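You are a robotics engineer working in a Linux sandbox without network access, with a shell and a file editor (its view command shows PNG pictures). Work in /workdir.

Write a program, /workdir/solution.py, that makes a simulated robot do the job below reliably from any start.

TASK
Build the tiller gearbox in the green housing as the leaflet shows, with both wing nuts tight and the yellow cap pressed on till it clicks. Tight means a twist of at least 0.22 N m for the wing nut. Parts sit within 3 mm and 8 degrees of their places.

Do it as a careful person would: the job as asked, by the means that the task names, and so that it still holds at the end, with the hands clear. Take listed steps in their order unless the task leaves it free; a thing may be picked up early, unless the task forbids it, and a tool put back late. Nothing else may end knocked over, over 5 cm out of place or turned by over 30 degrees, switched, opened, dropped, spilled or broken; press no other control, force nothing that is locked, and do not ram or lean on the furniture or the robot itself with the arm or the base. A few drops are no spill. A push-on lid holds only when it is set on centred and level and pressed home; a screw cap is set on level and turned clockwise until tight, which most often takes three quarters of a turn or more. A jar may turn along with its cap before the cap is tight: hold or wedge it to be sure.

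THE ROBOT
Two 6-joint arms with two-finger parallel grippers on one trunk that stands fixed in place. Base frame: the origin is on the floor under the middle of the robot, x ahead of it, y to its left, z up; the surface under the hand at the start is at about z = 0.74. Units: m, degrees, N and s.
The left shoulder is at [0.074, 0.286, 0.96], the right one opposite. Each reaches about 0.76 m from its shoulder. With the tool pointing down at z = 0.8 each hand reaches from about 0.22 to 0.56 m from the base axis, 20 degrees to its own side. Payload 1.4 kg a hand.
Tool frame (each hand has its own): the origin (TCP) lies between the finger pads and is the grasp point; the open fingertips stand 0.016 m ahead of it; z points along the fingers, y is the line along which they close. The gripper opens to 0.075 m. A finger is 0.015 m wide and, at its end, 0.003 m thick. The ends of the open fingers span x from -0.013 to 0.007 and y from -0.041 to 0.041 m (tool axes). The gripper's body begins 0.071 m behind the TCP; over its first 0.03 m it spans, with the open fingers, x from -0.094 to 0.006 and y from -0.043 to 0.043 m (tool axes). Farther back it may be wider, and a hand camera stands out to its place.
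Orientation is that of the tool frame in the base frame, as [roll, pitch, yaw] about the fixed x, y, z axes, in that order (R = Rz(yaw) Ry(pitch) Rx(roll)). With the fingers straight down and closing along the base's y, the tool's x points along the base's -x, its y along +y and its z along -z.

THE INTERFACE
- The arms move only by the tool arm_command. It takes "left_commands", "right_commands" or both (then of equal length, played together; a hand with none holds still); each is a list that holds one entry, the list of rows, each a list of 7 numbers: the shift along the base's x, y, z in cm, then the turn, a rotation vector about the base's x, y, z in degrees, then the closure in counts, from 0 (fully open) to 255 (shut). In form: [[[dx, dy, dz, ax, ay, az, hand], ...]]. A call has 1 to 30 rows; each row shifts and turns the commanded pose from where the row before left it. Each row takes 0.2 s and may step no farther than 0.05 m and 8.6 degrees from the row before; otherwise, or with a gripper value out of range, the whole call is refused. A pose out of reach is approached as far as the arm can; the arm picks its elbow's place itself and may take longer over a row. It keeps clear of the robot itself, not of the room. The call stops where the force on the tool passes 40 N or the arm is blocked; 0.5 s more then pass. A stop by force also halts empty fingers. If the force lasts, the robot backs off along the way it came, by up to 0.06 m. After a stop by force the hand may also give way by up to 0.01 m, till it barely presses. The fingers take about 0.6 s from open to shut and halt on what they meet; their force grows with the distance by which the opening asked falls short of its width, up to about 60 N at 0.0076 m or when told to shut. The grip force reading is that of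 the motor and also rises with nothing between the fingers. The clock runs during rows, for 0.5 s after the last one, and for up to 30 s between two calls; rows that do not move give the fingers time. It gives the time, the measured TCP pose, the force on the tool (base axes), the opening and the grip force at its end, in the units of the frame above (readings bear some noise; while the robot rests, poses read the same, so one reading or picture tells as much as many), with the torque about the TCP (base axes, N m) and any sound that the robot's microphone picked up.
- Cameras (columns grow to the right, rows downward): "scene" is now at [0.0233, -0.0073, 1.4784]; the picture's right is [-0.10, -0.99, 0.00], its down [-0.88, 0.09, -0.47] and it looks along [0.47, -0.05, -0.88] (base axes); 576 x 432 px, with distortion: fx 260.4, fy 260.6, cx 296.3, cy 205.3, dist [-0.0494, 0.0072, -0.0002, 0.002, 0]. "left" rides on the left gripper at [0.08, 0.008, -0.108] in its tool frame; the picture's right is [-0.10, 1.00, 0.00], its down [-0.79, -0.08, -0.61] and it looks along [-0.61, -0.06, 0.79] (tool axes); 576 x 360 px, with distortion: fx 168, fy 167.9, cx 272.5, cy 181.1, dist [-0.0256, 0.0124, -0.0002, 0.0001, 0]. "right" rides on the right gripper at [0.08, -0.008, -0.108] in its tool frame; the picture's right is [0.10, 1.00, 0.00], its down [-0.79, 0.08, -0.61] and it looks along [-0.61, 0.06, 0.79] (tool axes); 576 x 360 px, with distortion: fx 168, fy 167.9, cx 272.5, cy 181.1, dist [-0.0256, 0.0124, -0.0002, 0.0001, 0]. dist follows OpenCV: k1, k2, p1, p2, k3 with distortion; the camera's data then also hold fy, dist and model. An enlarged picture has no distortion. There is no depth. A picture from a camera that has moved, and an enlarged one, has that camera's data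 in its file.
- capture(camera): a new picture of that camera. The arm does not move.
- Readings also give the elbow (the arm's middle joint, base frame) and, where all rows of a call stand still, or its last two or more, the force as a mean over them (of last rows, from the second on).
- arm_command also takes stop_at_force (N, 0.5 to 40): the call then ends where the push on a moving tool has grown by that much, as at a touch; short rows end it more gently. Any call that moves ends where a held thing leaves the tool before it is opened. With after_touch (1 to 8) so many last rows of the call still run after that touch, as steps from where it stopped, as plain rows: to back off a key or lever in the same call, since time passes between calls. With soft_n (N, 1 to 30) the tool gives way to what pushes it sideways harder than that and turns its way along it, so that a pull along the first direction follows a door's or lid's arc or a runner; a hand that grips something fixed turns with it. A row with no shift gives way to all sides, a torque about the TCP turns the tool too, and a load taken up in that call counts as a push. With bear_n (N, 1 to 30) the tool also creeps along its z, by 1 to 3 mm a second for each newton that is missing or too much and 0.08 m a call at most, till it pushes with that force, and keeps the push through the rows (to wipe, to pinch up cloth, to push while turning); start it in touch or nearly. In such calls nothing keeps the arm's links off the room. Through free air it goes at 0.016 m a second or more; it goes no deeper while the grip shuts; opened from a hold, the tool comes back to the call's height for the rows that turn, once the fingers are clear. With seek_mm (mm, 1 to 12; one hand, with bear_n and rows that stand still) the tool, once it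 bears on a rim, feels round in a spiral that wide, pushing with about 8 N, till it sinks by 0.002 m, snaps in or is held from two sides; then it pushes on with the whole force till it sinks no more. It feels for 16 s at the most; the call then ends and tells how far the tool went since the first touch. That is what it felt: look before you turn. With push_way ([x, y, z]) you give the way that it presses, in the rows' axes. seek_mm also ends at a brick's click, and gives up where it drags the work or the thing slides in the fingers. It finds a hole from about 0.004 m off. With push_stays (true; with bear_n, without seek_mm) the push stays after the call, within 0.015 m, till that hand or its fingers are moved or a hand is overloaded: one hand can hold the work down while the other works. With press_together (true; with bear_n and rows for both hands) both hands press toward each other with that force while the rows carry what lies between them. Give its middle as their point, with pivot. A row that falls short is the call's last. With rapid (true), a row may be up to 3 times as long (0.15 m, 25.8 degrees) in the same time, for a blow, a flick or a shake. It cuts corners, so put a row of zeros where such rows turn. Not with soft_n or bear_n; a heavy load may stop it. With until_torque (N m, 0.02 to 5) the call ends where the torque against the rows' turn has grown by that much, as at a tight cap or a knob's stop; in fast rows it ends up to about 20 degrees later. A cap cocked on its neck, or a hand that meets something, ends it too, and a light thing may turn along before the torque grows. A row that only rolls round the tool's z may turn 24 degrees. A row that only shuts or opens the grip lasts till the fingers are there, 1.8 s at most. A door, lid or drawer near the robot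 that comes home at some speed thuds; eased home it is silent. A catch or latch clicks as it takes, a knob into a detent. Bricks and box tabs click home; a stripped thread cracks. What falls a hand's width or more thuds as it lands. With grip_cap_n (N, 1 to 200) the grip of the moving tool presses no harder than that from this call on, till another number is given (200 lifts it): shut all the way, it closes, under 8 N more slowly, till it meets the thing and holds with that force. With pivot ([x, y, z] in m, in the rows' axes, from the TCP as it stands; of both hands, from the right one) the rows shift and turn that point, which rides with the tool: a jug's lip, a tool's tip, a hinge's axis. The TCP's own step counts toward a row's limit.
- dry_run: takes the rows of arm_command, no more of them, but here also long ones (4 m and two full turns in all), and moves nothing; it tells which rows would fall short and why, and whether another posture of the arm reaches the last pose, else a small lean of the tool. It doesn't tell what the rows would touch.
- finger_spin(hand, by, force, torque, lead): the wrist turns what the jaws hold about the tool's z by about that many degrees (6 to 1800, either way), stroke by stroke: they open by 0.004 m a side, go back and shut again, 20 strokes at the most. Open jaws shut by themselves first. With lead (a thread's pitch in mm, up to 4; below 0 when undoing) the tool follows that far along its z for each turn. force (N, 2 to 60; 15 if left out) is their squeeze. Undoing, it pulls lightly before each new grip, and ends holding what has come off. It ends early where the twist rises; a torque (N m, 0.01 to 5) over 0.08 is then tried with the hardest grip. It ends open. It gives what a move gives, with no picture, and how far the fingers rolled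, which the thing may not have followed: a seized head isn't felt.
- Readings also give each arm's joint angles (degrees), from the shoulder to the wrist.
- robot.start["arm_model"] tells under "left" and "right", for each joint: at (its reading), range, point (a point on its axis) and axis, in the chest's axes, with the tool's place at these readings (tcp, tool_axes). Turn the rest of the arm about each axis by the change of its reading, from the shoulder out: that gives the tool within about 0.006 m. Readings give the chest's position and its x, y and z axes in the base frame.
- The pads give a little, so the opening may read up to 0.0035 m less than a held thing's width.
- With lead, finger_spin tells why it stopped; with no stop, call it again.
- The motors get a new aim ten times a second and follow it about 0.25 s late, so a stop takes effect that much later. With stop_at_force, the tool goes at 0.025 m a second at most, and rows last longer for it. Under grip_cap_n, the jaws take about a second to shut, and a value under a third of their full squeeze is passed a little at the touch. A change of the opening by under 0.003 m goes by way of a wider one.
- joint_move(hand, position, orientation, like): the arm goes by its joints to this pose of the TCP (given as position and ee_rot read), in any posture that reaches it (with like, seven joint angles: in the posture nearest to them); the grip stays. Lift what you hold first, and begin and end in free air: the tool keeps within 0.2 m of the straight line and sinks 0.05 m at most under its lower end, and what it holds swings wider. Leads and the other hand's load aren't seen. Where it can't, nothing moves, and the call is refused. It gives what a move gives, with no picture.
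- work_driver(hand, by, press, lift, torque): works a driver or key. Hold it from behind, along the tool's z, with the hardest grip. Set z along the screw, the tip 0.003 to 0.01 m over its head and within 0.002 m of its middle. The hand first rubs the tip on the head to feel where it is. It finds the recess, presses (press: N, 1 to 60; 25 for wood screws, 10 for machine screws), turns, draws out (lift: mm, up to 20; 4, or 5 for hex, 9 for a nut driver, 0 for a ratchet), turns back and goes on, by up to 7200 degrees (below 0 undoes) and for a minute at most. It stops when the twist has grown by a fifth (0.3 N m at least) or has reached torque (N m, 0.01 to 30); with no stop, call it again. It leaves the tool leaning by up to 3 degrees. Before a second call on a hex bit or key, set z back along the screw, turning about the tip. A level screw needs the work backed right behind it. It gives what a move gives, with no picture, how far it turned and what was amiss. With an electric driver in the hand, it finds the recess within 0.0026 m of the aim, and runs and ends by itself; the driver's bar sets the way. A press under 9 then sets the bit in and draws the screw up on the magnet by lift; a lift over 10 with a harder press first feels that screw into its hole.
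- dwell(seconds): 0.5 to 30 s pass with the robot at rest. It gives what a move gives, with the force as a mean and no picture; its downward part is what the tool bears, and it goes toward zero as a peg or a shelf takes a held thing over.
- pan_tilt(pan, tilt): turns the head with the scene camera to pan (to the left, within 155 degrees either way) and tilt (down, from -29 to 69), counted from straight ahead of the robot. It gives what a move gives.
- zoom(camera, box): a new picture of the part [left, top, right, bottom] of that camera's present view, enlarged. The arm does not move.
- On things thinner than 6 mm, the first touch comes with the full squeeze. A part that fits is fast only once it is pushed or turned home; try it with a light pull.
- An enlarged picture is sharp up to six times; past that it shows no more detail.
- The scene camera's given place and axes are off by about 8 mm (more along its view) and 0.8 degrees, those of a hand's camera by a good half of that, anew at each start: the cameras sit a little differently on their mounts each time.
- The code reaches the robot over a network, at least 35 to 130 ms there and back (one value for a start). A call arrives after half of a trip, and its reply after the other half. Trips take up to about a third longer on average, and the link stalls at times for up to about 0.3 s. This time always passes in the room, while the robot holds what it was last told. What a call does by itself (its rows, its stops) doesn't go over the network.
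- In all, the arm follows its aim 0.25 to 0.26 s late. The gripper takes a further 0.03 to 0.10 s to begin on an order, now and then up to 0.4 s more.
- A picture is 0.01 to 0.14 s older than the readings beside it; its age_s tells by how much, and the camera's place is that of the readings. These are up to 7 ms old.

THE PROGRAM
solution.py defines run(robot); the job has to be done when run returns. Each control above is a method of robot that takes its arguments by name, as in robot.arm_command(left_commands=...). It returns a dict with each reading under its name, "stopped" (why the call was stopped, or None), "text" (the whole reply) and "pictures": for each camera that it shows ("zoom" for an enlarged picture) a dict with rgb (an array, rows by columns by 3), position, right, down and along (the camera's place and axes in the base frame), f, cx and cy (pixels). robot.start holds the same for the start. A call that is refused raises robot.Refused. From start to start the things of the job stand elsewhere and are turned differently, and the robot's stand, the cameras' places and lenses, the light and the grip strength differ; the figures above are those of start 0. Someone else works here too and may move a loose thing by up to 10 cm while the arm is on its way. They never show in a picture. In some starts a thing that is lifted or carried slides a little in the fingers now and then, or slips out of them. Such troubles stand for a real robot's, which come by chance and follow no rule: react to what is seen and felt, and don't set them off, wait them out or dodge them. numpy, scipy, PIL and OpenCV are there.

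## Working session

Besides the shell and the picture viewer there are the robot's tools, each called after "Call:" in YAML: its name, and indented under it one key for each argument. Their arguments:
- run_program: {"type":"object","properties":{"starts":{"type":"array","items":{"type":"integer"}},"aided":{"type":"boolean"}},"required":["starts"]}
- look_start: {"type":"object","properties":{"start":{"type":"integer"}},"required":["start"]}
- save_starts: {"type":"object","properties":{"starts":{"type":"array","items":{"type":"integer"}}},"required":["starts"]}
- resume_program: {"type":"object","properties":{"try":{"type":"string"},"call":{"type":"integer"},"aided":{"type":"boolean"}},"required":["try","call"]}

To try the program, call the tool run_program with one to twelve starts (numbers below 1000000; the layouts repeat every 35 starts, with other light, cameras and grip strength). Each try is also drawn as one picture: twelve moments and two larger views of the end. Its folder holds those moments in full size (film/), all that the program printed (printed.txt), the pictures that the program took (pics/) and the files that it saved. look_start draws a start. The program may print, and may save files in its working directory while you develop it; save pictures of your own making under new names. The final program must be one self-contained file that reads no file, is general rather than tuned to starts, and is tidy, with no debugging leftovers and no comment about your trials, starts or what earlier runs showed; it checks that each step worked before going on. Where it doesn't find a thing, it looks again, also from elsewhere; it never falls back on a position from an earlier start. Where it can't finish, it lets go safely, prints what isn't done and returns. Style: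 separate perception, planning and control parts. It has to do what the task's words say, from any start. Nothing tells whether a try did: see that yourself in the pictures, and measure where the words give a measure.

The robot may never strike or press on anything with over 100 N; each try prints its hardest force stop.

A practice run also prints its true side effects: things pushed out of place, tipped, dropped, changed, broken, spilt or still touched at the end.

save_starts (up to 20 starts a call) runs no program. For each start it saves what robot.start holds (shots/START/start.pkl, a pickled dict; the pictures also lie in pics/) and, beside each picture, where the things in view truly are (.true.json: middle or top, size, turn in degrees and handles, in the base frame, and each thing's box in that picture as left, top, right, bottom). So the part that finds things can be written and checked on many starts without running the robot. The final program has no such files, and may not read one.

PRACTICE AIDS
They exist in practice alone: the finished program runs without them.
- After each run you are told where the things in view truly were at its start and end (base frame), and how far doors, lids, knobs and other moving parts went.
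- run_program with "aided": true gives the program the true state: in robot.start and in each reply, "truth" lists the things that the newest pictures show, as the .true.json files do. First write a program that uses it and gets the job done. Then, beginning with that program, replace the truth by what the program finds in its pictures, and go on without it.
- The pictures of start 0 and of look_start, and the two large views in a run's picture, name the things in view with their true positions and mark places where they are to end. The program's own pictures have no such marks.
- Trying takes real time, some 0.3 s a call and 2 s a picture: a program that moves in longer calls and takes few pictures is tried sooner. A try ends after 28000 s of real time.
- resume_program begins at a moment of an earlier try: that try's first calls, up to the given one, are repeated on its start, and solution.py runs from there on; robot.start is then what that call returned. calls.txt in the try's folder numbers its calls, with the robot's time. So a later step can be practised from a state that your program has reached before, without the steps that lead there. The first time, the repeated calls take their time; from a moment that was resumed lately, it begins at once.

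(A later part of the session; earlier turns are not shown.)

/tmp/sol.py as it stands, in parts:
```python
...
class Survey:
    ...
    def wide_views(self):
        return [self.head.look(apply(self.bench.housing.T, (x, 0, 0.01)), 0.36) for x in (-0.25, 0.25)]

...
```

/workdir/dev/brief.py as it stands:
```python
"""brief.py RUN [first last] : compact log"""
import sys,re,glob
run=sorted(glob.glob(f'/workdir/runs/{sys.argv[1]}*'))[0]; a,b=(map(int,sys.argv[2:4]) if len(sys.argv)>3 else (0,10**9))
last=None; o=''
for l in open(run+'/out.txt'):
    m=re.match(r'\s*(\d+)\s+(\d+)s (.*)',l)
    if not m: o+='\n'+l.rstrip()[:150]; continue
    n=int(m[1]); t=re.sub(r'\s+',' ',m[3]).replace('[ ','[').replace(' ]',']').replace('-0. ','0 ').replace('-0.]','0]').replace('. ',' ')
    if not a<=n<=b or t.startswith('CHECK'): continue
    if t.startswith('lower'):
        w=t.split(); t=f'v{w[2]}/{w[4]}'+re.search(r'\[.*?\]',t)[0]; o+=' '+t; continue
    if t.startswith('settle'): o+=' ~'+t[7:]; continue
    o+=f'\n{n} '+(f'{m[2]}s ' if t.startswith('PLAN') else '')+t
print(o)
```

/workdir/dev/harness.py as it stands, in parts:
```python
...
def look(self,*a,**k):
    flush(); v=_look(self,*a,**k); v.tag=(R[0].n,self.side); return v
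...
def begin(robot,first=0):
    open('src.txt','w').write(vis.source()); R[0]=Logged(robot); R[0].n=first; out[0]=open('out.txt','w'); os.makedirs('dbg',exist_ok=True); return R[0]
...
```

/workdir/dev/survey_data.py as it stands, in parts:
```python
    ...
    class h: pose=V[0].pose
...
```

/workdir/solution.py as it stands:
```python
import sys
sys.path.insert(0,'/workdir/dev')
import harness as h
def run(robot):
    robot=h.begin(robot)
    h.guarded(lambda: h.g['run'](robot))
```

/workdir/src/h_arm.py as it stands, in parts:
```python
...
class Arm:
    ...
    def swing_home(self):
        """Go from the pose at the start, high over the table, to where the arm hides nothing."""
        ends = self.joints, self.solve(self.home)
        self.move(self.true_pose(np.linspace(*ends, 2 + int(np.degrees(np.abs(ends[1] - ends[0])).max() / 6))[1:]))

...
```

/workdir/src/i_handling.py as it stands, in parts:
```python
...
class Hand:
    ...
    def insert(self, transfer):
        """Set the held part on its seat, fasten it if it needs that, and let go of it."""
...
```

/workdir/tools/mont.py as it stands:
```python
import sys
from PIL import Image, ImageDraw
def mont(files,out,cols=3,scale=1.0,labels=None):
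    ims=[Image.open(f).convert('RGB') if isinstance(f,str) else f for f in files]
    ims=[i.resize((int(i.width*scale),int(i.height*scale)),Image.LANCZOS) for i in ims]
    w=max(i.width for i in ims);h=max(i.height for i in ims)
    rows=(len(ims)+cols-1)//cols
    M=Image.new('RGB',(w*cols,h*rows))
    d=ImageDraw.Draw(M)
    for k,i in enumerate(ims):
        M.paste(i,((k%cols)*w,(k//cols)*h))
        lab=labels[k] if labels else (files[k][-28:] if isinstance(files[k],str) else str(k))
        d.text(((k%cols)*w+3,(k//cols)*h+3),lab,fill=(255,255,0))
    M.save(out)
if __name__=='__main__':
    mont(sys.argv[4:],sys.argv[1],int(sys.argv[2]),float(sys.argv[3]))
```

```bash
cd /workdir; python3 dev/brief.py 025 0 145 | cut -c1-900; python3 dev/brief.py 025 183 232 | cut -c1-300
```

```text
13 housing [0.422 -0.032 0.74] -90.3 leaflet 0.80 [0.02 0.314 0.136] 3
30 stock gasket 0.77 [0.304 0.269 0.758] t1; cover 0.71 [0.619 0.334 0.762] t0; wing nut 0.57 [0.297 -0.037 0.75] t1; wing nut 0.60 [0.296 0.032 0.75] t1; bush 0.67 [0.433 -0.228 0.76] t1; double gear 0.66 [0.391 -0.451 0.773] t0; dowel 0.75 [0.659 -0.347 0.752] t2; input pinion 0.56 [0.46 -0.285 0.79] t1; bush 0.65 [0.523 -0.277 0.76] t0; cap 0.72 [0.582 -0.191 0.746] t0; bush 0.68 [0.31 -0.142 0.751] t180; dowel 0.57 [0.524 -0.13 0.746] t95;
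32 fix 0.81 1096 [-3.6 37.6 3.2 5 -0.4 -1.2] [0.23 0.26 0.54 0.34 0.38 0.18]
34 fix 0.82 930 [2.4 0.9 2.9 -0.4 -0.4 0.] [0.33 0.25 0.5 0.21 0.23 0.18]
36 fix 0.79 835 [1.4 -2.2 -0.4 -0.1 -0.1 -0.4] [0.13 0.37 0.6 0.28 0.31 0.14]
38 scanned [0.524 -0.13 0.746] ['output gear']
41 fix 0.81 1023 [-5 15.9 -1.7 1 1.1 -1.1] [0.29 0.27 0.6 0.38 0.41 0.21]
43 fix 0.82 880 [2.1 0 0.6 0 0 0.1] [0.29 0.28 0.51 0.22 0.24 0.17]
45 fix 0.77 833 [1.5 3.1 -0.6 0.4 -0.1 0] [0.12 0.34 0.6 0.28 0.33 0.14]
47 scanned [0.493 0.038 0.75] ['output gear']
50 scanned [0.662 0.146 0.75] ['output gear']
52 scanned [0.2 0.25 0.74] ['output gear']
54 scanned [0.2 0.05 0.74] ['output gear']
57 scanned [0.2 -0.15 0.74] ['output gear']
59 scanned [0.2 -0.35 0.74] ['output gear']
61 scanned [0.2 -0.55 0.74] ['output gear']
61 594s PLAN input bush right cost 0.7 bush [0.523 -0.277 0.76] lean 0 
63 find bush 0.65 310 [-2.3 -0.9 3 -0.4 0.4 0] ~[-0.3 -0.5 -0.2]
65 gripped 24.5 of 25.6
68 held bush 0.61 271 [0 -0.3 0.2 0.8 0.4 0]
70 held bush 0.69 271 [0.4 -0.1 -0.7 0 -0.2 0]
71 fix 0.80 740 [0.4 3.4 0.5 0.7 -0.3 0.2] [0.14 0.17 0.32 0.21 0.27 0.14] ~[-0.6 0.4 -3.1] ~[0.6 1.5 0.] ~[-1 0.1 -1.5] ~[-0.8 -0.7 -1.]
76 held bush 0.70 271 [0.1 0 0 0.1 0.3 0.]
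77 fix 0.78 740 [0.9 -1.8 0.8 0.1 -0.1 -0.2] [0.14 0.17 0.29 0.2 0.25 0.14] v12.1/10.4[0.1 -0.9] v4.6/3.4[0.8 -2.5] v0.6/-3.6[0.1 -1.6]
82 fix 0.79 705 [0.3 1.1 0.6 0.2 -0.1 0.1] [0.15 0.17 0.31 0.22 0.27 0.16]
82 check 0.70 292 [0.8 0.4 -0.5 -0.2 0.1 0]
82 674s PLAN middle bush right cost 0.7 bush [0.433 -0.228 0.76] lean 1 
84 find bush 0.68 309 [-4 -1.4 0.7 -0.2 1.2 0]
86 find bush 0.64 311 [1 0 0.1 0 0 0] ~[-0.6 -0.8 0.1]
88 gripped 24.5 of 25.6
90 held bush 0.70 271 [-0.5 -0.1 -0.4 0.2 0 0]
92 held bush 0.68 273 [0.4 0 -0.8 -0.1 -0.2 0]
93 fix 0.79 797 [0.4 2.1 0.6 0.3 -0.2 0.1] [0.13 0.17 0.26 0.21 0.28 0.13] ~[-1.5 0.1 -1.4] ~[-0.3 -0.2 -0.2]
96 held bush 0.73 271 [0 0 0.2 0 0.3 0.]
97 fix 0.79 768 [0.5 -1.2 0.2 0 0 -0.1] [0.13 0.17 0.24 0.2 0.27 0.13] v11.4/9.8[-1.6 0.2] v3.7/2.8[0.5 0.1] v0.3/-4.2[-0.5 -0.9]
102 fix 0.79 765 [0 0.3 0.6 0.1 0 0.] [0.12 0.17 0.24 0.21 0.27 0.13]
102 check 0.71 293 [0.9 0.3 0.5 0 -0.4 0]
102 934s PLAN output bush left cost 12.5 bush [0.31 -0.142 0.751] lean 45 [0.39 0.409 0.756]
105 find bush 0.61 241 [-2.6 -4.9 2.8 -0.2 0.1 0.]
107 find bush 0.54 240 [0 2.9 0.5 1.2 0.2 0] ~[-0.4 -1.7 0.3] ~[0.6 0.3 -1.]
110 gripped 16.8 of 17.7
113 held bush 0.52 184 [-2 0.1 1.1 0.2 -0.1 -0.2] ~[-3.2 0.8 -1.4] ~[-3.9 1.5 -1.4] ~[-0.6 -1.1 -0.6] v2.9/1.6[-0.7 -0.3] v2.1/-5.4[-1.4 -2.2]
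120 1021s PLAN output bush left cost 4.8 bush [0.386 0.421 0.752] lean 31 
123 find bush 0.63 288 [4 -6.7 -4.2 1.5 0.7 0.4]
125 find bush 0.59 283 [1.1 -1.5 0.4 0 0.1 -0.1] ~[0.6 -0.1 -2.]
127 gripped 24.4 of 25.6
129 held bush 0.63 236 [-2.1 -0.1 -0.5 0.4 0.2 -0.4]
132 held bush 0.66 238 [1 0.2 -1.3 -0.1 0.1 0.1]
133 fix 0.73 631 [2 -0.3 1.3 0 -0.3 0.4] [0.23 0.17 0.18 0.17 0.18 0.25] ~[1.9 -0.6 0.2] ~[0.4 -0.4 -0.2]
136 held bush 0.68 237 [0 0 -0.1 0 0 0.]
137 fix 0.68 598 [-0.6 0.2 -0.3 0 0.1 0.] [0.24 0.19 0.16 0.16 0.17 0.27] v14.4/9.8[-1.9 0.6]
138 held up at 14.4 ~[-0.6 -0.4 -1.2]
140 held bush 0.68 237 [0 0 0 0 0 0.]
141 fix 0.69 600 [0.6 -0.1 0.2 0 0 0.1] [0.24 0.19 0.16 0.16 0.17 0.27] v14.1/9.4[-2.2 2.2]
142 held up at 14.1 ~[0.1 1 0.4] ~[1.1 -1 0.4] ~[0.3 1.7 -1.]
 v14.3/9.2[-2 1.3]
183 held up at 14.3
183 TROUBLE output bush the output bush does not go in ~[-1 0.6 -1.9] v4.7/2.9[-0.1 -0.7] v0.3/-4.1[-0.5 0.9]
209 stock gasket 0.76 [0.304 0.269 0.758] t1; cover 0.71 [0.619 0.334 0.762] t0; wing nut 0.57 [0.297 -0.037 0.75] t1; wing nut 0.60 [0.296 0.032 0.75] t1; bush 0.68 [0.247 0 0.751] t1; double gear 0.66 [0.391 -0.451 0.773] t0; dowel 0.75 [0.659 -0.347 0.752] t2; input pinion 0.55 [0.46 -0.285 0.79]
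209 1360s PLAN output bush right cost 2.0 bush [0.247 0 0.751] lean 10 
211 find bush 0.67 297 [-2.8 -1.3 1.6 -0.3 -0.4 0.] ~[-0.6 -1.3 -0.2] ~[-0.8 0.9 1.3] ~[0.1 1.3 1.5] ~[-0.3 0 -1.4]
216 gripped 24.6 of 25.6
218 held bush 0.59 272 [-0.9 -0.1 -0.6 0.1 0 0.]
220 held bush 0.64 273 [0.5 -0.1 -1 -0.1 -0.1 0]
221 fix 0.82 581 [1.9 -2.6 0.8 -0.6 -0.4 0] [0.14 0.24 0.36 0.29 0.32 0.15] ~[-0.9 -1.3 -3.2] ~[0.2 -0.8 -0.4]
224 held bush 0.67 273 [0.1 0 -0.2 0.1 0 0.]
225 fix 0.82 483 [-2 1.2 0.2 -0.1 0.2 0.2] [0.15 0.2 0.35 0.29 0.35 0.16] v12.1/10.4[-1.1 -1.] v5.0/3.4[-1 -0.2] v0.9/-3.6[-1.4 0.2]
230 fix 0.81 600 [-0.1 -0.4 0.4 -0.2 -0.1 0.] [0.14 0.16 0.34 0.23 0.28 0.13]
230 check 0.72 297 [-0.8 0.4 -0.9 -0.3 -0.6 0]
230 1426s PLAN input pinion right cost 0.7 input pinion [0.46 -0.285 0.79] lean 1 
232 find input pinion 0.64 234 [-0.2 -1.4 -1.1 -0.3 0 0.2]
```

View /workdir/runs/025_start2/film.png

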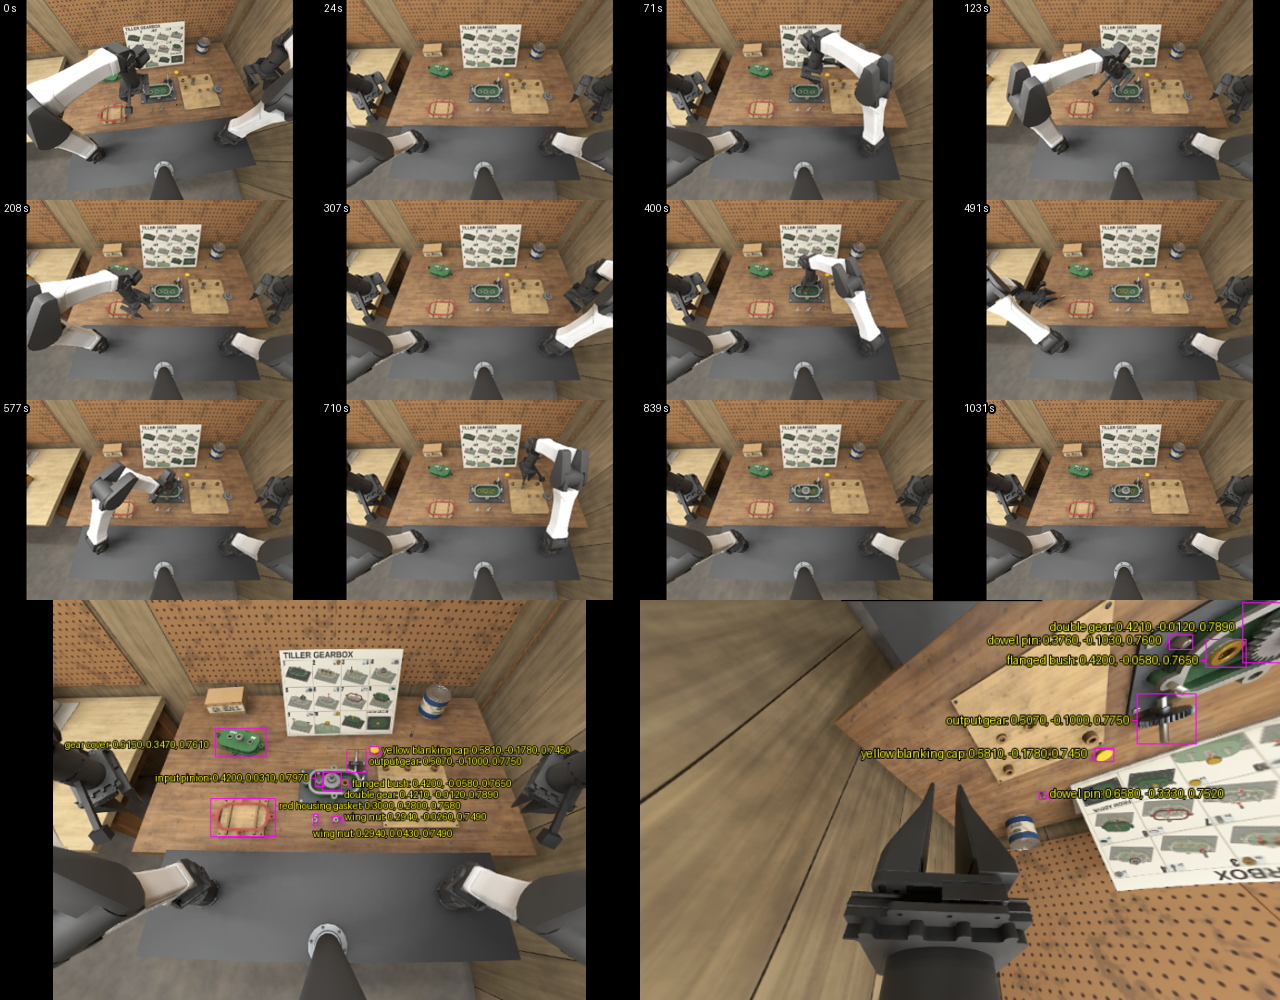

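```bash
cd /workdir; rm -f view/*; R=runs/025_start2; ls $R/my | sed -n 14,45p | tr '\n' ' '; python3 tools/mont.py view/a.png 2 1 $R/my/0023_scene.png $R/my/0024_scene.png $R/my/0038_right.png $R/my/0036_right.png $R/dbg/0136.jpg $R/dbg/0137.jpg
```

```text
0016_scene.png 0017_scene.png 0018_scene.png 0019_scene.png 0020_scene.png 0021_scene.png 0022_scene.png 0023_scene.png 0024_scene.png 0025_scene.png 0026_scene.png 0027_scene.png 0028_scene.png 0029_scene.png 0030_scene.png 0032_right.png 0034_right.png 0036_right.png 0038_right.png 0041_left.png 0043_left.png 0045_left.png 0047_left.png 0050_left.png 0052_left.png 0054_left.png 0057_right.png 0059_right.png 0061_right.png 0063_right.png 0068_right.png 0070_right.png 
```

View /workdir/view/a.png

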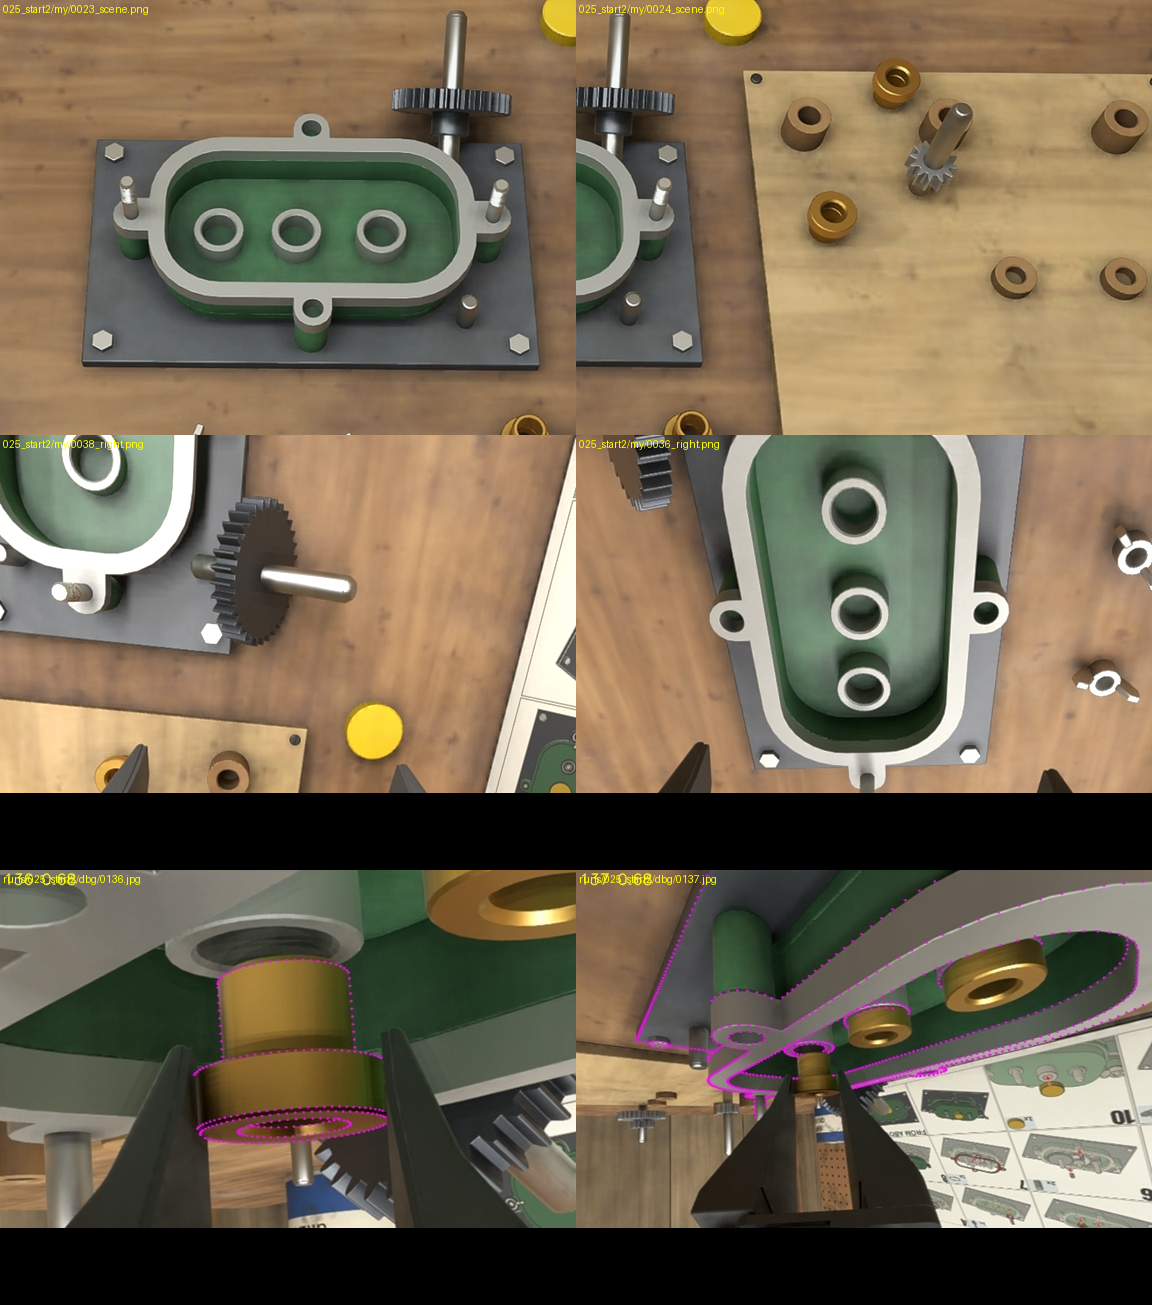

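```bash
cd /workdir; cat dev/t1.py; cat > dev/stub_survey.py <<'EOF'
import sys
sys.path.insert(0,'/workdir/dev')
import harness as h
def run(robot):
    robot=h.begin(robot); g=h.g
    for side in ("left","right"): g['Arm'](robot,side).swing_home()
    head=g['Head'](robot); s=g['Survey'](head); s.wide_views()
    for p in s.TILES: head.look(p,0.16)
    robot.capture(camera="scene")
EOF
cp dev/stub_survey.py solution.py
```

```text
from survey_data import *
import time,pickle,os
for s in map(int,sys.argv[1:]):
    V,H,truth=survey_views(s); t0=time.time(); b=make_bench(V,H); t1=time.time()
    [b.add(p,0.88) for p in b.detect(V[4:])]; t2=time.time()
    big=[(p.middle-t['centre']) for p in b.parts for t in truth if NAMES.get(t['name'],t['name'])==p.kind.name and p.kind in (COVER,PINION,OUTPUT,DOUBLE)]
    OFFSET[0]=np.median(big,axis=0)*[1,1,0]
    text,bad=report(b,truth)
    print(s,f'{t1-t0:.0f}s {t2-t1:.0f}s leaf {b.fixed[-1].score:.2f}',text,flush=True)
    for k,p in enumerate(bad):
        v=min(V[4:],key=lambda v:np.abs(v.project(p)/v.size-0.5).max()); b.furnish(v)
        im=overlay(v,[(t.shape,t.T) for t in b.things],2); c=(v.project(p)*2).astype(int)
        for u in [px for vv,px in b.open_seeds(V[4:]) if vv is v]: cv2.circle(im,tuple((u*2).astype(int).tolist()),5,(255,0,0),1)
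        im=cv2.copyMakeBorder(im,120,120,120,120,cv2.BORDER_CONSTANT)[max(c[1],0):c[1]+240,max(c[0],0):c[0]+240]
        if im.size: cv2.putText(im:=im.copy(),str(s),(3,14),0,0.5,(255,255,0),1); save(f'/workdir/view/d{s:02d}_{k}.png',im)
```

Call:
run_program:
  starts: [12,13,14,15,16,17,18,19,39,46]
  aided: true

```text
start 12: the program ran to its end; ended at 14 s after 27 calls; force stops 0; side effects: none; picture: runs/026_start12/film.png
truly, at the start (base frame, m): flanged bush middle [0.303, -0.28, 0.76], turned 152.0 degrees; flanged bush middle [0.301, -0.442, 0.76], turned -106.0 degrees; flanged bush middle [0.231, -0.185, 0.751], turned 94.0 degrees; input pinion middle [0.479, -0.219, 0.78], turned -159.0 degrees; double gear middle [0.253, -0.532, 0.772], turned -123.0 degrees; output gear middle [0.509, -0.088, 0.784], turned 89.0 degrees; dowel pin middle [0.207, -0.325, 0.752], turned 87.0 degrees; dowel pin middle [0.53, -0.513, 0.752], turned 36.0 degrees; red housing gasket middle [0.25, 0.23, 0.758], turned -90.0 degrees; gear cover middle [0.505, 0.276, 0.761], turned 176.0 degrees; wing nut middle [0.222, -0.052, 0.749], turned -129.0 degrees; wing nut middle [0.417, 0.11, 0.749], turned 92.0 degrees; yellow blanking cap middle [0.523, -0.272, 0.745], turned -1.0 degrees; gearbox leaflet middle [0.673, -0.054, 0.873], turned -86.0 degrees
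truly, at the end (base frame, m): flanged bush middle [0.303, -0.28, 0.76], turned 152.0 degrees; flanged bush middle [0.301, -0.442, 0.76], turned -106.0 degrees; flanged bush middle [0.231, -0.185, 0.751], turned 94.0 degrees; input pinion middle [0.479, -0.219, 0.78], turned -159.0 degrees; double gear middle [0.253, -0.532, 0.772], turned -123.0 degrees; output gear middle [0.509, -0.088, 0.784], turned 89.0 degrees; dowel pin middle [0.207, -0.325, 0.752], turned 87.0 degrees; dowel pin middle [0.53, -0.513, 0.752], turned 36.0 degrees; red housing gasket middle [0.25, 0.23, 0.758], turned -90.0 degrees; gear cover middle [0.505, 0.276, 0.761], turned 176.0 degrees; wing nut middle [0.222, -0.052, 0.749], turned -129.0 degrees; wing nut middle [0.417, 0.11, 0.749], turned 92.0 degrees; yellow blanking cap middle [0.523, -0.272, 0.745], turned -1.0 degrees

start 13: the program ran to its end; ended at 13 s after 27 calls; force stops 0; side effects: none; picture: runs/026_start13/film.png
truly, at the start (base frame, m): flanged bush middle [0.534, -0.188, 0.76], turned -97.0 degrees; flanged bush middle [0.336, -0.115, 0.751], turned -58.0 degrees; flanged bush middle [0.712, -0.296, 0.751], turned -76.0 degrees; input pinion middle [0.369, 0.068, 0.78], turned 37.0 degrees; double gear middle [0.649, 0.079, 0.772], turned 167.0 degrees; output gear middle [0.517, -0.277, 0.793], turned -151.0 degrees; dowel pin middle [0.645, -0.032, 0.752], turned -121.0 degrees; dowel pin middle [0.311, -0.335, 0.752], turned -169.0 degrees; red housing gasket middle [0.4, 0.38, 0.758], turned -90.0 degrees; gear cover middle [0.627, 0.317, 0.761], turned 97.0 degrees; wing nut middle [0.318, 0.03, 0.749], turned -104.0 degrees; wing nut middle [0.334, -0.032, 0.749], turned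 -43.0 degrees; yellow blanking cap middle [0.433, 0.156, 0.745], turned 120.0 degrees
truly, at the end (base frame, m): flanged bush middle [0.534, -0.188, 0.76], turned -97.0 degrees; flanged bush middle [0.336, -0.115, 0.751], turned -58.0 degrees; flanged bush middle [0.712, -0.296, 0.751], turned -76.0 degrees; input pinion middle [0.369, 0.068, 0.78], turned 37.0 degrees; double gear middle [0.649, 0.079, 0.772], turned 167.0 degrees; output gear middle [0.517, -0.277, 0.793], turned -151.0 degrees; dowel pin middle [0.645, -0.032, 0.752], turned -121.0 degrees; dowel pin middle [0.311, -0.335, 0.752], turned -169.0 degrees; red housing gasket middle [0.4, 0.38, 0.758], turned -90.0 degrees; gear cover middle [0.627, 0.317, 0.761], turned 97.0 degrees; wing nut middle [0.318, 0.03, 0.749], turned -104.0 degrees; wing nut middle [0.334, -0.032, 0.749], turned -43.0 degrees; yellow blanking cap middle [0.433, 0.156, 0.745], turned 120.0 degrees

start 14: the program ran to its end; ended at 14 s after 27 calls; force stops 0; side effects: none; picture: runs/026_start14/film.png
truly, at the start (base frame, m): flanged bush middle [0.337, -0.11, 0.751], turned 7.0 degrees; flanged bush middle [0.496, -0.254, 0.751], turned 163.0 degrees; flanged bush middle [0.427, -0.326, 0.76], turned -68.0 degrees; input pinion middle [0.63, -0.166, 0.78], turned -30.0 degrees; double gear middle [0.368, -0.238, 0.772], turned -31.0 degrees; output gear middle [0.349, -0.361, 0.793], turned 101.0 degrees; dowel pin middle [0.39, -0.478, 0.761], turned -26.0 degrees; dowel pin middle [0.497, -0.391, 0.761], turned 89.0 degrees; red housing gasket middle [0.35, 0.18, 0.758], turned -90.0 degrees; gear cover middle [0.588, 0.213, 0.761], turned -23.0 degrees; wing nut middle [0.479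, 0.05, 0.749], turned -5.0 degrees; wing nut middle [0.579, -0.035, 0.749], turned 131.0 degrees; yellow blanking cap middle [0.491, -0.339, 0.754], turned 1.0 degrees
truly, at the end (base frame, m): flanged bush middle [0.337, -0.11, 0.751], turned 7.0 degrees; flanged bush middle [0.496, -0.254, 0.751], turned 163.0 degrees; flanged bush middle [0.427, -0.326, 0.76], turned -68.0 degrees; input pinion middle [0.63, -0.166, 0.78], turned -30.0 degrees; double gear middle [0.368, -0.238, 0.772], turned -31.0 degrees; output gear middle [0.349, -0.361, 0.793], turned 101.0 degrees; dowel pin middle [0.39, -0.478, 0.761], turned -26.0 degrees; dowel pin middle [0.497, -0.391, 0.761], turned 89.0 degrees; red housing gasket middle [0.35, 0.18, 0.758], turned -90.0 degrees; gear cover middle [0.588, 0.213, 0.761], turned -23.0 degrees; wing nut middle [0.479, 0.05, 0.749], turned -5.0 degrees; wing nut middle [0.579, -0.035, 0.749], turned 131.0 degrees; yellow blanking cap middle [0.491, -0.339, 0.754], turned 1.0 degrees

start 15: the program ran to its end; ended at 15 s after 27 calls; force stops 0; side effects: none; picture: runs/026_start15/film.png
truly, at the start (base frame, m): flanged bush middle [0.258, -0.016, 0.751], turned -171.0 degrees; flanged bush middle [0.523, -0.404, 0.751], turned 148.0 degrees; flanged bush middle [0.579, -0.11, 0.751], turned 44.0 degrees; input pinion middle [0.583, -0.008, 0.78], turned -172.0 degrees; double gear middle [0.347, -0.054, 0.769], turned -50.0 degrees; output gear middle [0.611, -0.256, 0.784], turned 41.0 degrees; dowel pin middle [0.589, 0.129, 0.752], turned 172.0 degrees; dowel pin middle [0.557, -0.049, 0.752], turned -110.0 degrees; red housing gasket middle [0.3, 0.38, 0.758], turned -90.0 degrees;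 gear cover middle [0.526, 0.323, 0.761], turned 88.0 degrees; wing nut middle [0.422, 0.252, 0.749], turned 106.0 degrees; wing nut middle [0.282, 0.212, 0.749], turned -83.0 degrees; yellow blanking cap middle [0.368, -0.141, 0.754], turned -18.0 degrees
truly, at the end (base frame, m): flanged bush middle [0.258, -0.016, 0.751], turned -171.0 degrees; flanged bush middle [0.523, -0.404, 0.751], turned 148.0 degrees; flanged bush middle [0.579, -0.11, 0.751], turned 44.0 degrees; input pinion middle [0.583, -0.008, 0.78], turned -172.0 degrees; double gear middle [0.347, -0.054, 0.769], turned -50.0 degrees; output gear middle [0.611, -0.256, 0.784], turned 41.0 degrees; dowel pin middle [0.589, 0.129, 0.752], turned 172.0 degrees; dowel pin middle [0.557, -0.049, 0.752], turned -110.0 degrees; red housing gasket middle [0.3, 0.38, 0.758], turned -90.0 degrees; gear cover middle [0.526, 0.323, 0.761], turned 88.0 degrees; wing nut middle [0.422, 0.252, 0.749], turned 106.0 degrees; wing nut middle [0.282, 0.212, 0.749], turned -83.0 degrees; yellow blanking cap middle [0.368, -0.141, 0.754], turned -18.0 degrees

start 16: the program ran to its end; ended at 13 s after 27 calls; force stops 0; side effects: none; picture: runs/026_start16/film.png
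truly, at the start (base frame, m): flanged bush middle [0.22, 0.04, 0.751], turned -67.0 degrees; flanged bush middle [0.573, -0.137, 0.751], turned -130.0 degrees; flanged bush middle [0.418, -0.534, 0.751], turned 22.0 degrees; input pinion middle [0.589, -0.277, 0.78], turned -157.0 degrees; double gear middle [0.489, -0.2, 0.772], turned 69.0 degrees; output gear middle [0.678, -0.433, 0.784], turned 55.0 degrees; dowel pin middle [0.588, -0.377, 0.752], turned 172.0 degrees; dowel pin middle [0.267, -0.211, 0.752], turned 4.0 degrees; red housing gasket middle [0.3, 0.23, 0.758], turned -90.0 degrees; gear cover middle [0.471, 0.191, 0.761], turned -95.0 degrees; wing nut middle [0.294, -0.009, 0.749], turned 23.0 degrees; wing nut middle [0.221, -0.14, 0.749], turned 119.0 degrees; yellow blanking cap middle [0.383, -0.243, 0.754], turned -17.0 degrees
truly, at the end (base frame, m): flanged bush middle [0.22, 0.04, 0.751], turned -67.0 degrees; flanged bush middle [0.573, -0.137, 0.751], turned -130.0 degrees; flanged bush middle [0.418, -0.534, 0.751], turned 22.0 degrees; input pinion middle [0.589, -0.277, 0.78], turned -157.0 degrees; double gear middle [0.489, -0.2, 0.772], turned 69.0 degrees; output gear middle [0.678, -0.433, 0.784], turned 55.0 degrees; dowel pin middle [0.588, -0.377, 0.752], turned 172.0 degrees; dowel pin middle [0.267, -0.211, 0.752], turned 4.0 degrees; red housing gasket middle [0.3, 0.23, 0.758], turned -90.0 degrees; gear cover middle [0.471, 0.191, 0.761], turned -95.0 degrees; wing nut middle [0.294, -0.009, 0.749], turned 23.0 degrees; wing nut middle [0.221, -0.14, 0.749], turned 119.0 degrees; yellow blanking cap middle [0.383, -0.243, 0.754], turned -17.0 degrees

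start 17: the program ran to its end; ended at 13 s after 27 calls; force stops 0; side effects: none; picture: runs/026_start17/film.png
truly, at the start (base frame, m): flanged bush middle [0.271, -0.085, 0.751], turned 134.0 degrees; flanged bush middle [0.396, -0.281, 0.76], turned -92.0 degrees; flanged bush middle [0.221, -0.323, 0.751], turned 119.0 degrees; input pinion middle [0.241, -0.161, 0.78], turned 128.0 degrees; double gear middle [0.634, -0.432, 0.772], turned 35.0 degrees; output gear middle [0.412, -0.509, 0.793], turned 172.0 degrees; dowel pin middle [0.32, -0.06, 0.752], turned 169.0 degrees; dowel pin middle [0.527, -0.24, 0.752], turned -146.0 degrees; red housing gasket middle [0.3, 0.18, 0.758], turned -90.0 degrees; gear cover middle [0.531, 0.222, 0.761], turned 103.0 degrees; wing nut middle [0.514, -0.161, 0.749], turned 104.0 degrees; wing nut middle [0.577, -0.157, 0.749], turned -149.0 degrees; yellow blanking cap middle [0.575, -0.238, 0.745], turned 131.0 degrees
truly, at the end (base frame, m): flanged bush middle [0.271, -0.085, 0.751], turned 134.0 degrees; flanged bush middle [0.396, -0.281, 0.76], turned -92.0 degrees; flanged bush middle [0.221, -0.323, 0.751], turned 119.0 degrees; input pinion middle [0.241, -0.161, 0.78], turned 128.0 degrees; double gear middle [0.634, -0.432, 0.772], turned 35.0 degrees; output gear middle [0.412, -0.509, 0.793], turned 172.0 degrees; dowel pin middle [0.32, -0.06, 0.752], turned 169.0 degrees; dowel pin middle [0.527, -0.24, 0.752], turned -146.0 degrees; red housing gasket middle [0.3, 0.18, 0.758], turned -90.0 degrees; gear cover middle [0.531, 0.222, 0.761], turned 103.0 degrees; wing nut middle [0.514, -0.161, 0.749], turned 104.0 degrees; wing nut middle [0.577, -0.157, 0.749],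 turned -149.0 degrees; yellow blanking cap middle [0.575, -0.238, 0.745], turned 131.0 degrees

start 18: the program ran to its end; ended at 12 s after 27 calls; force stops 0; side effects: none; picture: runs/026_start18/film.png
truly, at the start (base frame, m): flanged bush middle [0.25, -0.151, 0.751], turned 90.0 degrees; flanged bush middle [0.303, -0.054, 0.751], turned 17.0 degrees; flanged bush middle [0.451, -0.453, 0.76], turned -141.0 degrees; input pinion middle [0.659, -0.458, 0.78], turned -92.0 degrees; double gear middle [0.561, -0.127, 0.772], turned -179.0 degrees; output gear middle [0.406, -0.368, 0.793], turned -15.0 degrees; dowel pin middle [0.501, -0.57, 0.752], turned 110.0 degrees; dowel pin middle [0.29, -0.082, 0.745], turned -41.0 degrees; red housing gasket middle [0.3, 0.18, 0.758], turned -90.0 degrees; gear cover middle [0.458, 0.157, 0.761], turned 84.0 degrees; wing nut middle [0.25, -0.004, 0.749], turned 172.0 degrees; wing nut middle [0.228, -0.332, 0.749], turned 3.0 degrees; yellow blanking cap middle [0.341, -0.218, 0.751], turned -46.0 degrees
truly, at the end (base frame, m): flanged bush middle [0.25, -0.151, 0.751], turned 90.0 degrees; flanged bush middle [0.303, -0.054, 0.751], turned 17.0 degrees; flanged bush middle [0.451, -0.453, 0.76], turned -141.0 degrees; input pinion middle [0.659, -0.458, 0.78], turned -92.0 degrees; double gear middle [0.561, -0.127, 0.772], turned -179.0 degrees; output gear middle [0.406, -0.368, 0.793], turned -15.0 degrees; dowel pin middle [0.501, -0.57, 0.752], turned 110.0 degrees; dowel pin middle [0.29, -0.082, 0.745], turned -41.0 degrees; red housing gasket middle [0.3, 0.18, 0.758], turned -90.0 degrees; gear cover middle [0.458, 0.157, 0.761], turned 84.0 degrees; wing nut middle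 [0.25, -0.004, 0.749], turned 172.0 degrees; wing nut middle [0.228, -0.332, 0.749], turned 3.0 degrees; yellow blanking cap middle [0.341, -0.218, 0.751], turned -46.0 degrees

start 19: the program ran to its end; ended at 12 s after 27 calls; force stops 0; side effects: none; picture: runs/026_start19/film.png
truly, at the start (base frame, m): flanged bush middle [0.259, 0.025, 0.751], turned 152.0 degrees; flanged bush middle [0.518, -0.044, 0.751], turned 152.0 degrees; flanged bush middle [0.532, -0.159, 0.751], turned 111.0 degrees; input pinion middle [0.514, 0.123, 0.78], turned -3.0 degrees; double gear middle [0.297, -0.206, 0.781], turned 116.0 degrees; output gear middle [0.419, -0.331, 0.793], turned 47.0 degrees; dowel pin middle [0.427, -0.138, 0.761], turned 55.0 degrees; dowel pin middle [0.208, -0.077, 0.752], turned -59.0 degrees; red housing gasket middle [0.25, 0.33, 0.758], turned -90.0 degrees; gear cover middle [0.443, 0.306, 0.761], turned -63.0 degrees; wing nut middle [0.173, 0.044, 0.749], turned -145.0 degrees; wing nut middle [0.53, 0.037, 0.749], turned 57.0 degrees; yellow blanking cap middle [0.31, -0.321, 0.754], turned -180.0 degrees; gearbox leaflet middle [0.679, -0.039, 0.873], turned -90.0 degrees
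truly, at the end (base frame, m): flanged bush middle [0.259, 0.025, 0.751], turned 152.0 degrees; flanged bush middle [0.518, -0.044, 0.751], turned 152.0 degrees; flanged bush middle [0.532, -0.159, 0.751], turned 111.0 degrees; input pinion middle [0.514, 0.123, 0.78], turned -3.0 degrees; double gear middle [0.297, -0.206, 0.781], turned 116.0 degrees; output gear middle [0.419, -0.331, 0.793], turned 47.0 degrees; dowel pin middle [0.427, -0.138, 0.761], turned 55.0 degrees; dowel pin middle [0.208, -0.077, 0.752], turned -59.0 degrees; red housing gasket middle [0.25, 0.33, 0.758], turned -90.0 degrees; gear cover middle [0.443, 0.306, 0.761], turned -63.0 degrees; wing nut middle [0.173, 0.044, 0.749], turned -145.0 degrees; wing nut middle [0.53, 0.037, 0.749], turned 57.0 degrees; yellow blanking cap middle [0.31, -0.321, 0.754], turned -180.0 degrees

start 39: the program ran to its end; ended at 14 s after 27 calls; force stops 0; side effects: none; picture: runs/026_start39/film.png
truly, at the start (base frame, m): flanged bush middle [0.378, -0.407, 0.76], turned -18.0 degrees; flanged bush middle [0.186, -0.138, 0.751], turned 47.0 degrees; flanged bush middle [0.551, -0.494, 0.751], turned -46.0 degrees; input pinion middle [0.507, -0.076, 0.78], turned -159.0 degrees; double gear middle [0.344, -0.511, 0.772], turned 99.0 degrees; output gear middle [0.498, -0.294, 0.784], turned 90.0 degrees; dowel pin middle [0.317, -0.218, 0.745], turned -176.0 degrees; red housing gasket middle [0.25, 0.23, 0.758], turned -90.0 degrees; gear cover middle [0.446, 0.15, 0.761], turned 167.0 degrees; wing nut middle [0.245, -0.024, 0.749], turned 158.0 degrees; wing nut middle [0.267, -0.148, 0.749], turned 74.0 degrees; yellow blanking cap middle [0.259, -0.226,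 0.753], turned -97.0 degrees
truly, at the end (base frame, m): flanged bush middle [0.378, -0.407, 0.76], turned -18.0 degrees; flanged bush middle [0.186, -0.138, 0.751], turned 47.0 degrees; flanged bush middle [0.551, -0.494, 0.751], turned -46.0 degrees; input pinion middle [0.507, -0.076, 0.78], turned -159.0 degrees; double gear middle [0.344, -0.511, 0.772], turned 99.0 degrees; output gear middle [0.498, -0.294, 0.784], turned 90.0 degrees; dowel pin middle [0.317, -0.218, 0.745], turned -176.0 degrees; red housing gasket middle [0.25, 0.23, 0.758], turned -90.0 degrees; gear cover middle [0.446, 0.15, 0.761], turned 167.0 degrees; wing nut middle [0.245, -0.024, 0.749], turned 158.0 degrees; wing nut middle [0.267, -0.148, 0.749], turned 74.0 degrees; yellow blanking cap middle [0.259, -0.226, 0.753], turned -97.0 degrees

start 46: the program ran to its end; ended at 14 s after 27 calls; force stops 0; side effects: none; picture: runs/026_start46/film.png
truly, at the start (base frame, m): flanged bush middle [0.402, -0.181, 0.76], turned 39.0 degrees; flanged bush middle [0.499, -0.22, 0.76], turned 6.0 degrees; flanged bush middle [0.643, -0.168, 0.751], turned -121.0 degrees; input pinion middle [0.31, -0.041, 0.78], turned 42.0 degrees; double gear middle [0.595, -0.343, 0.772], turned -76.0 degrees; output gear middle [0.513, -0.11, 0.784], turned -13.0 degrees; dowel pin middle [0.264, -0.203, 0.752], turned -54.0 degrees; dowel pin middle [0.491, -0.323, 0.761], turned 176.0 degrees; red housing gasket middle [0.35, 0.33, 0.758], turned -90.0 degrees; gear cover middle [0.546, 0.315, 0.761], turned -91.0 degrees; wing nut middle [0.327, 0.063, 0.749], turned -145.0 degrees; yellow blanking cap middle [0.313, -0.337, 0.752], turned 50.0 degrees
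truly, at the end (base frame, m): flanged bush middle [0.402, -0.181, 0.76], turned 39.0 degrees; flanged bush middle [0.499, -0.22, 0.76], turned 6.0 degrees; flanged bush middle [0.643, -0.168, 0.751], turned -121.0 degrees; input pinion middle [0.31, -0.041, 0.78], turned 42.0 degrees; double gear middle [0.595, -0.343, 0.772], turned -76.0 degrees; output gear middle [0.513, -0.11, 0.784], turned -13.0 degrees; dowel pin middle [0.264, -0.203, 0.752], turned -54.0 degrees; dowel pin middle [0.491, -0.323, 0.761], turned 176.0 degrees; red housing gasket middle [0.35, 0.33, 0.758], turned -90.0 degrees; gear cover middle [0.546, 0.315, 0.761], turned -91.0 degrees; wing nut middle [0.327, 0.063, 0.749], turned -145.0 degrees; wing nut middle [0.494, 0.177, 0.749], turned 178.0 degrees; yellow blanking cap middle [0.313, -0.337, 0.752], turned 50.0 degrees
```

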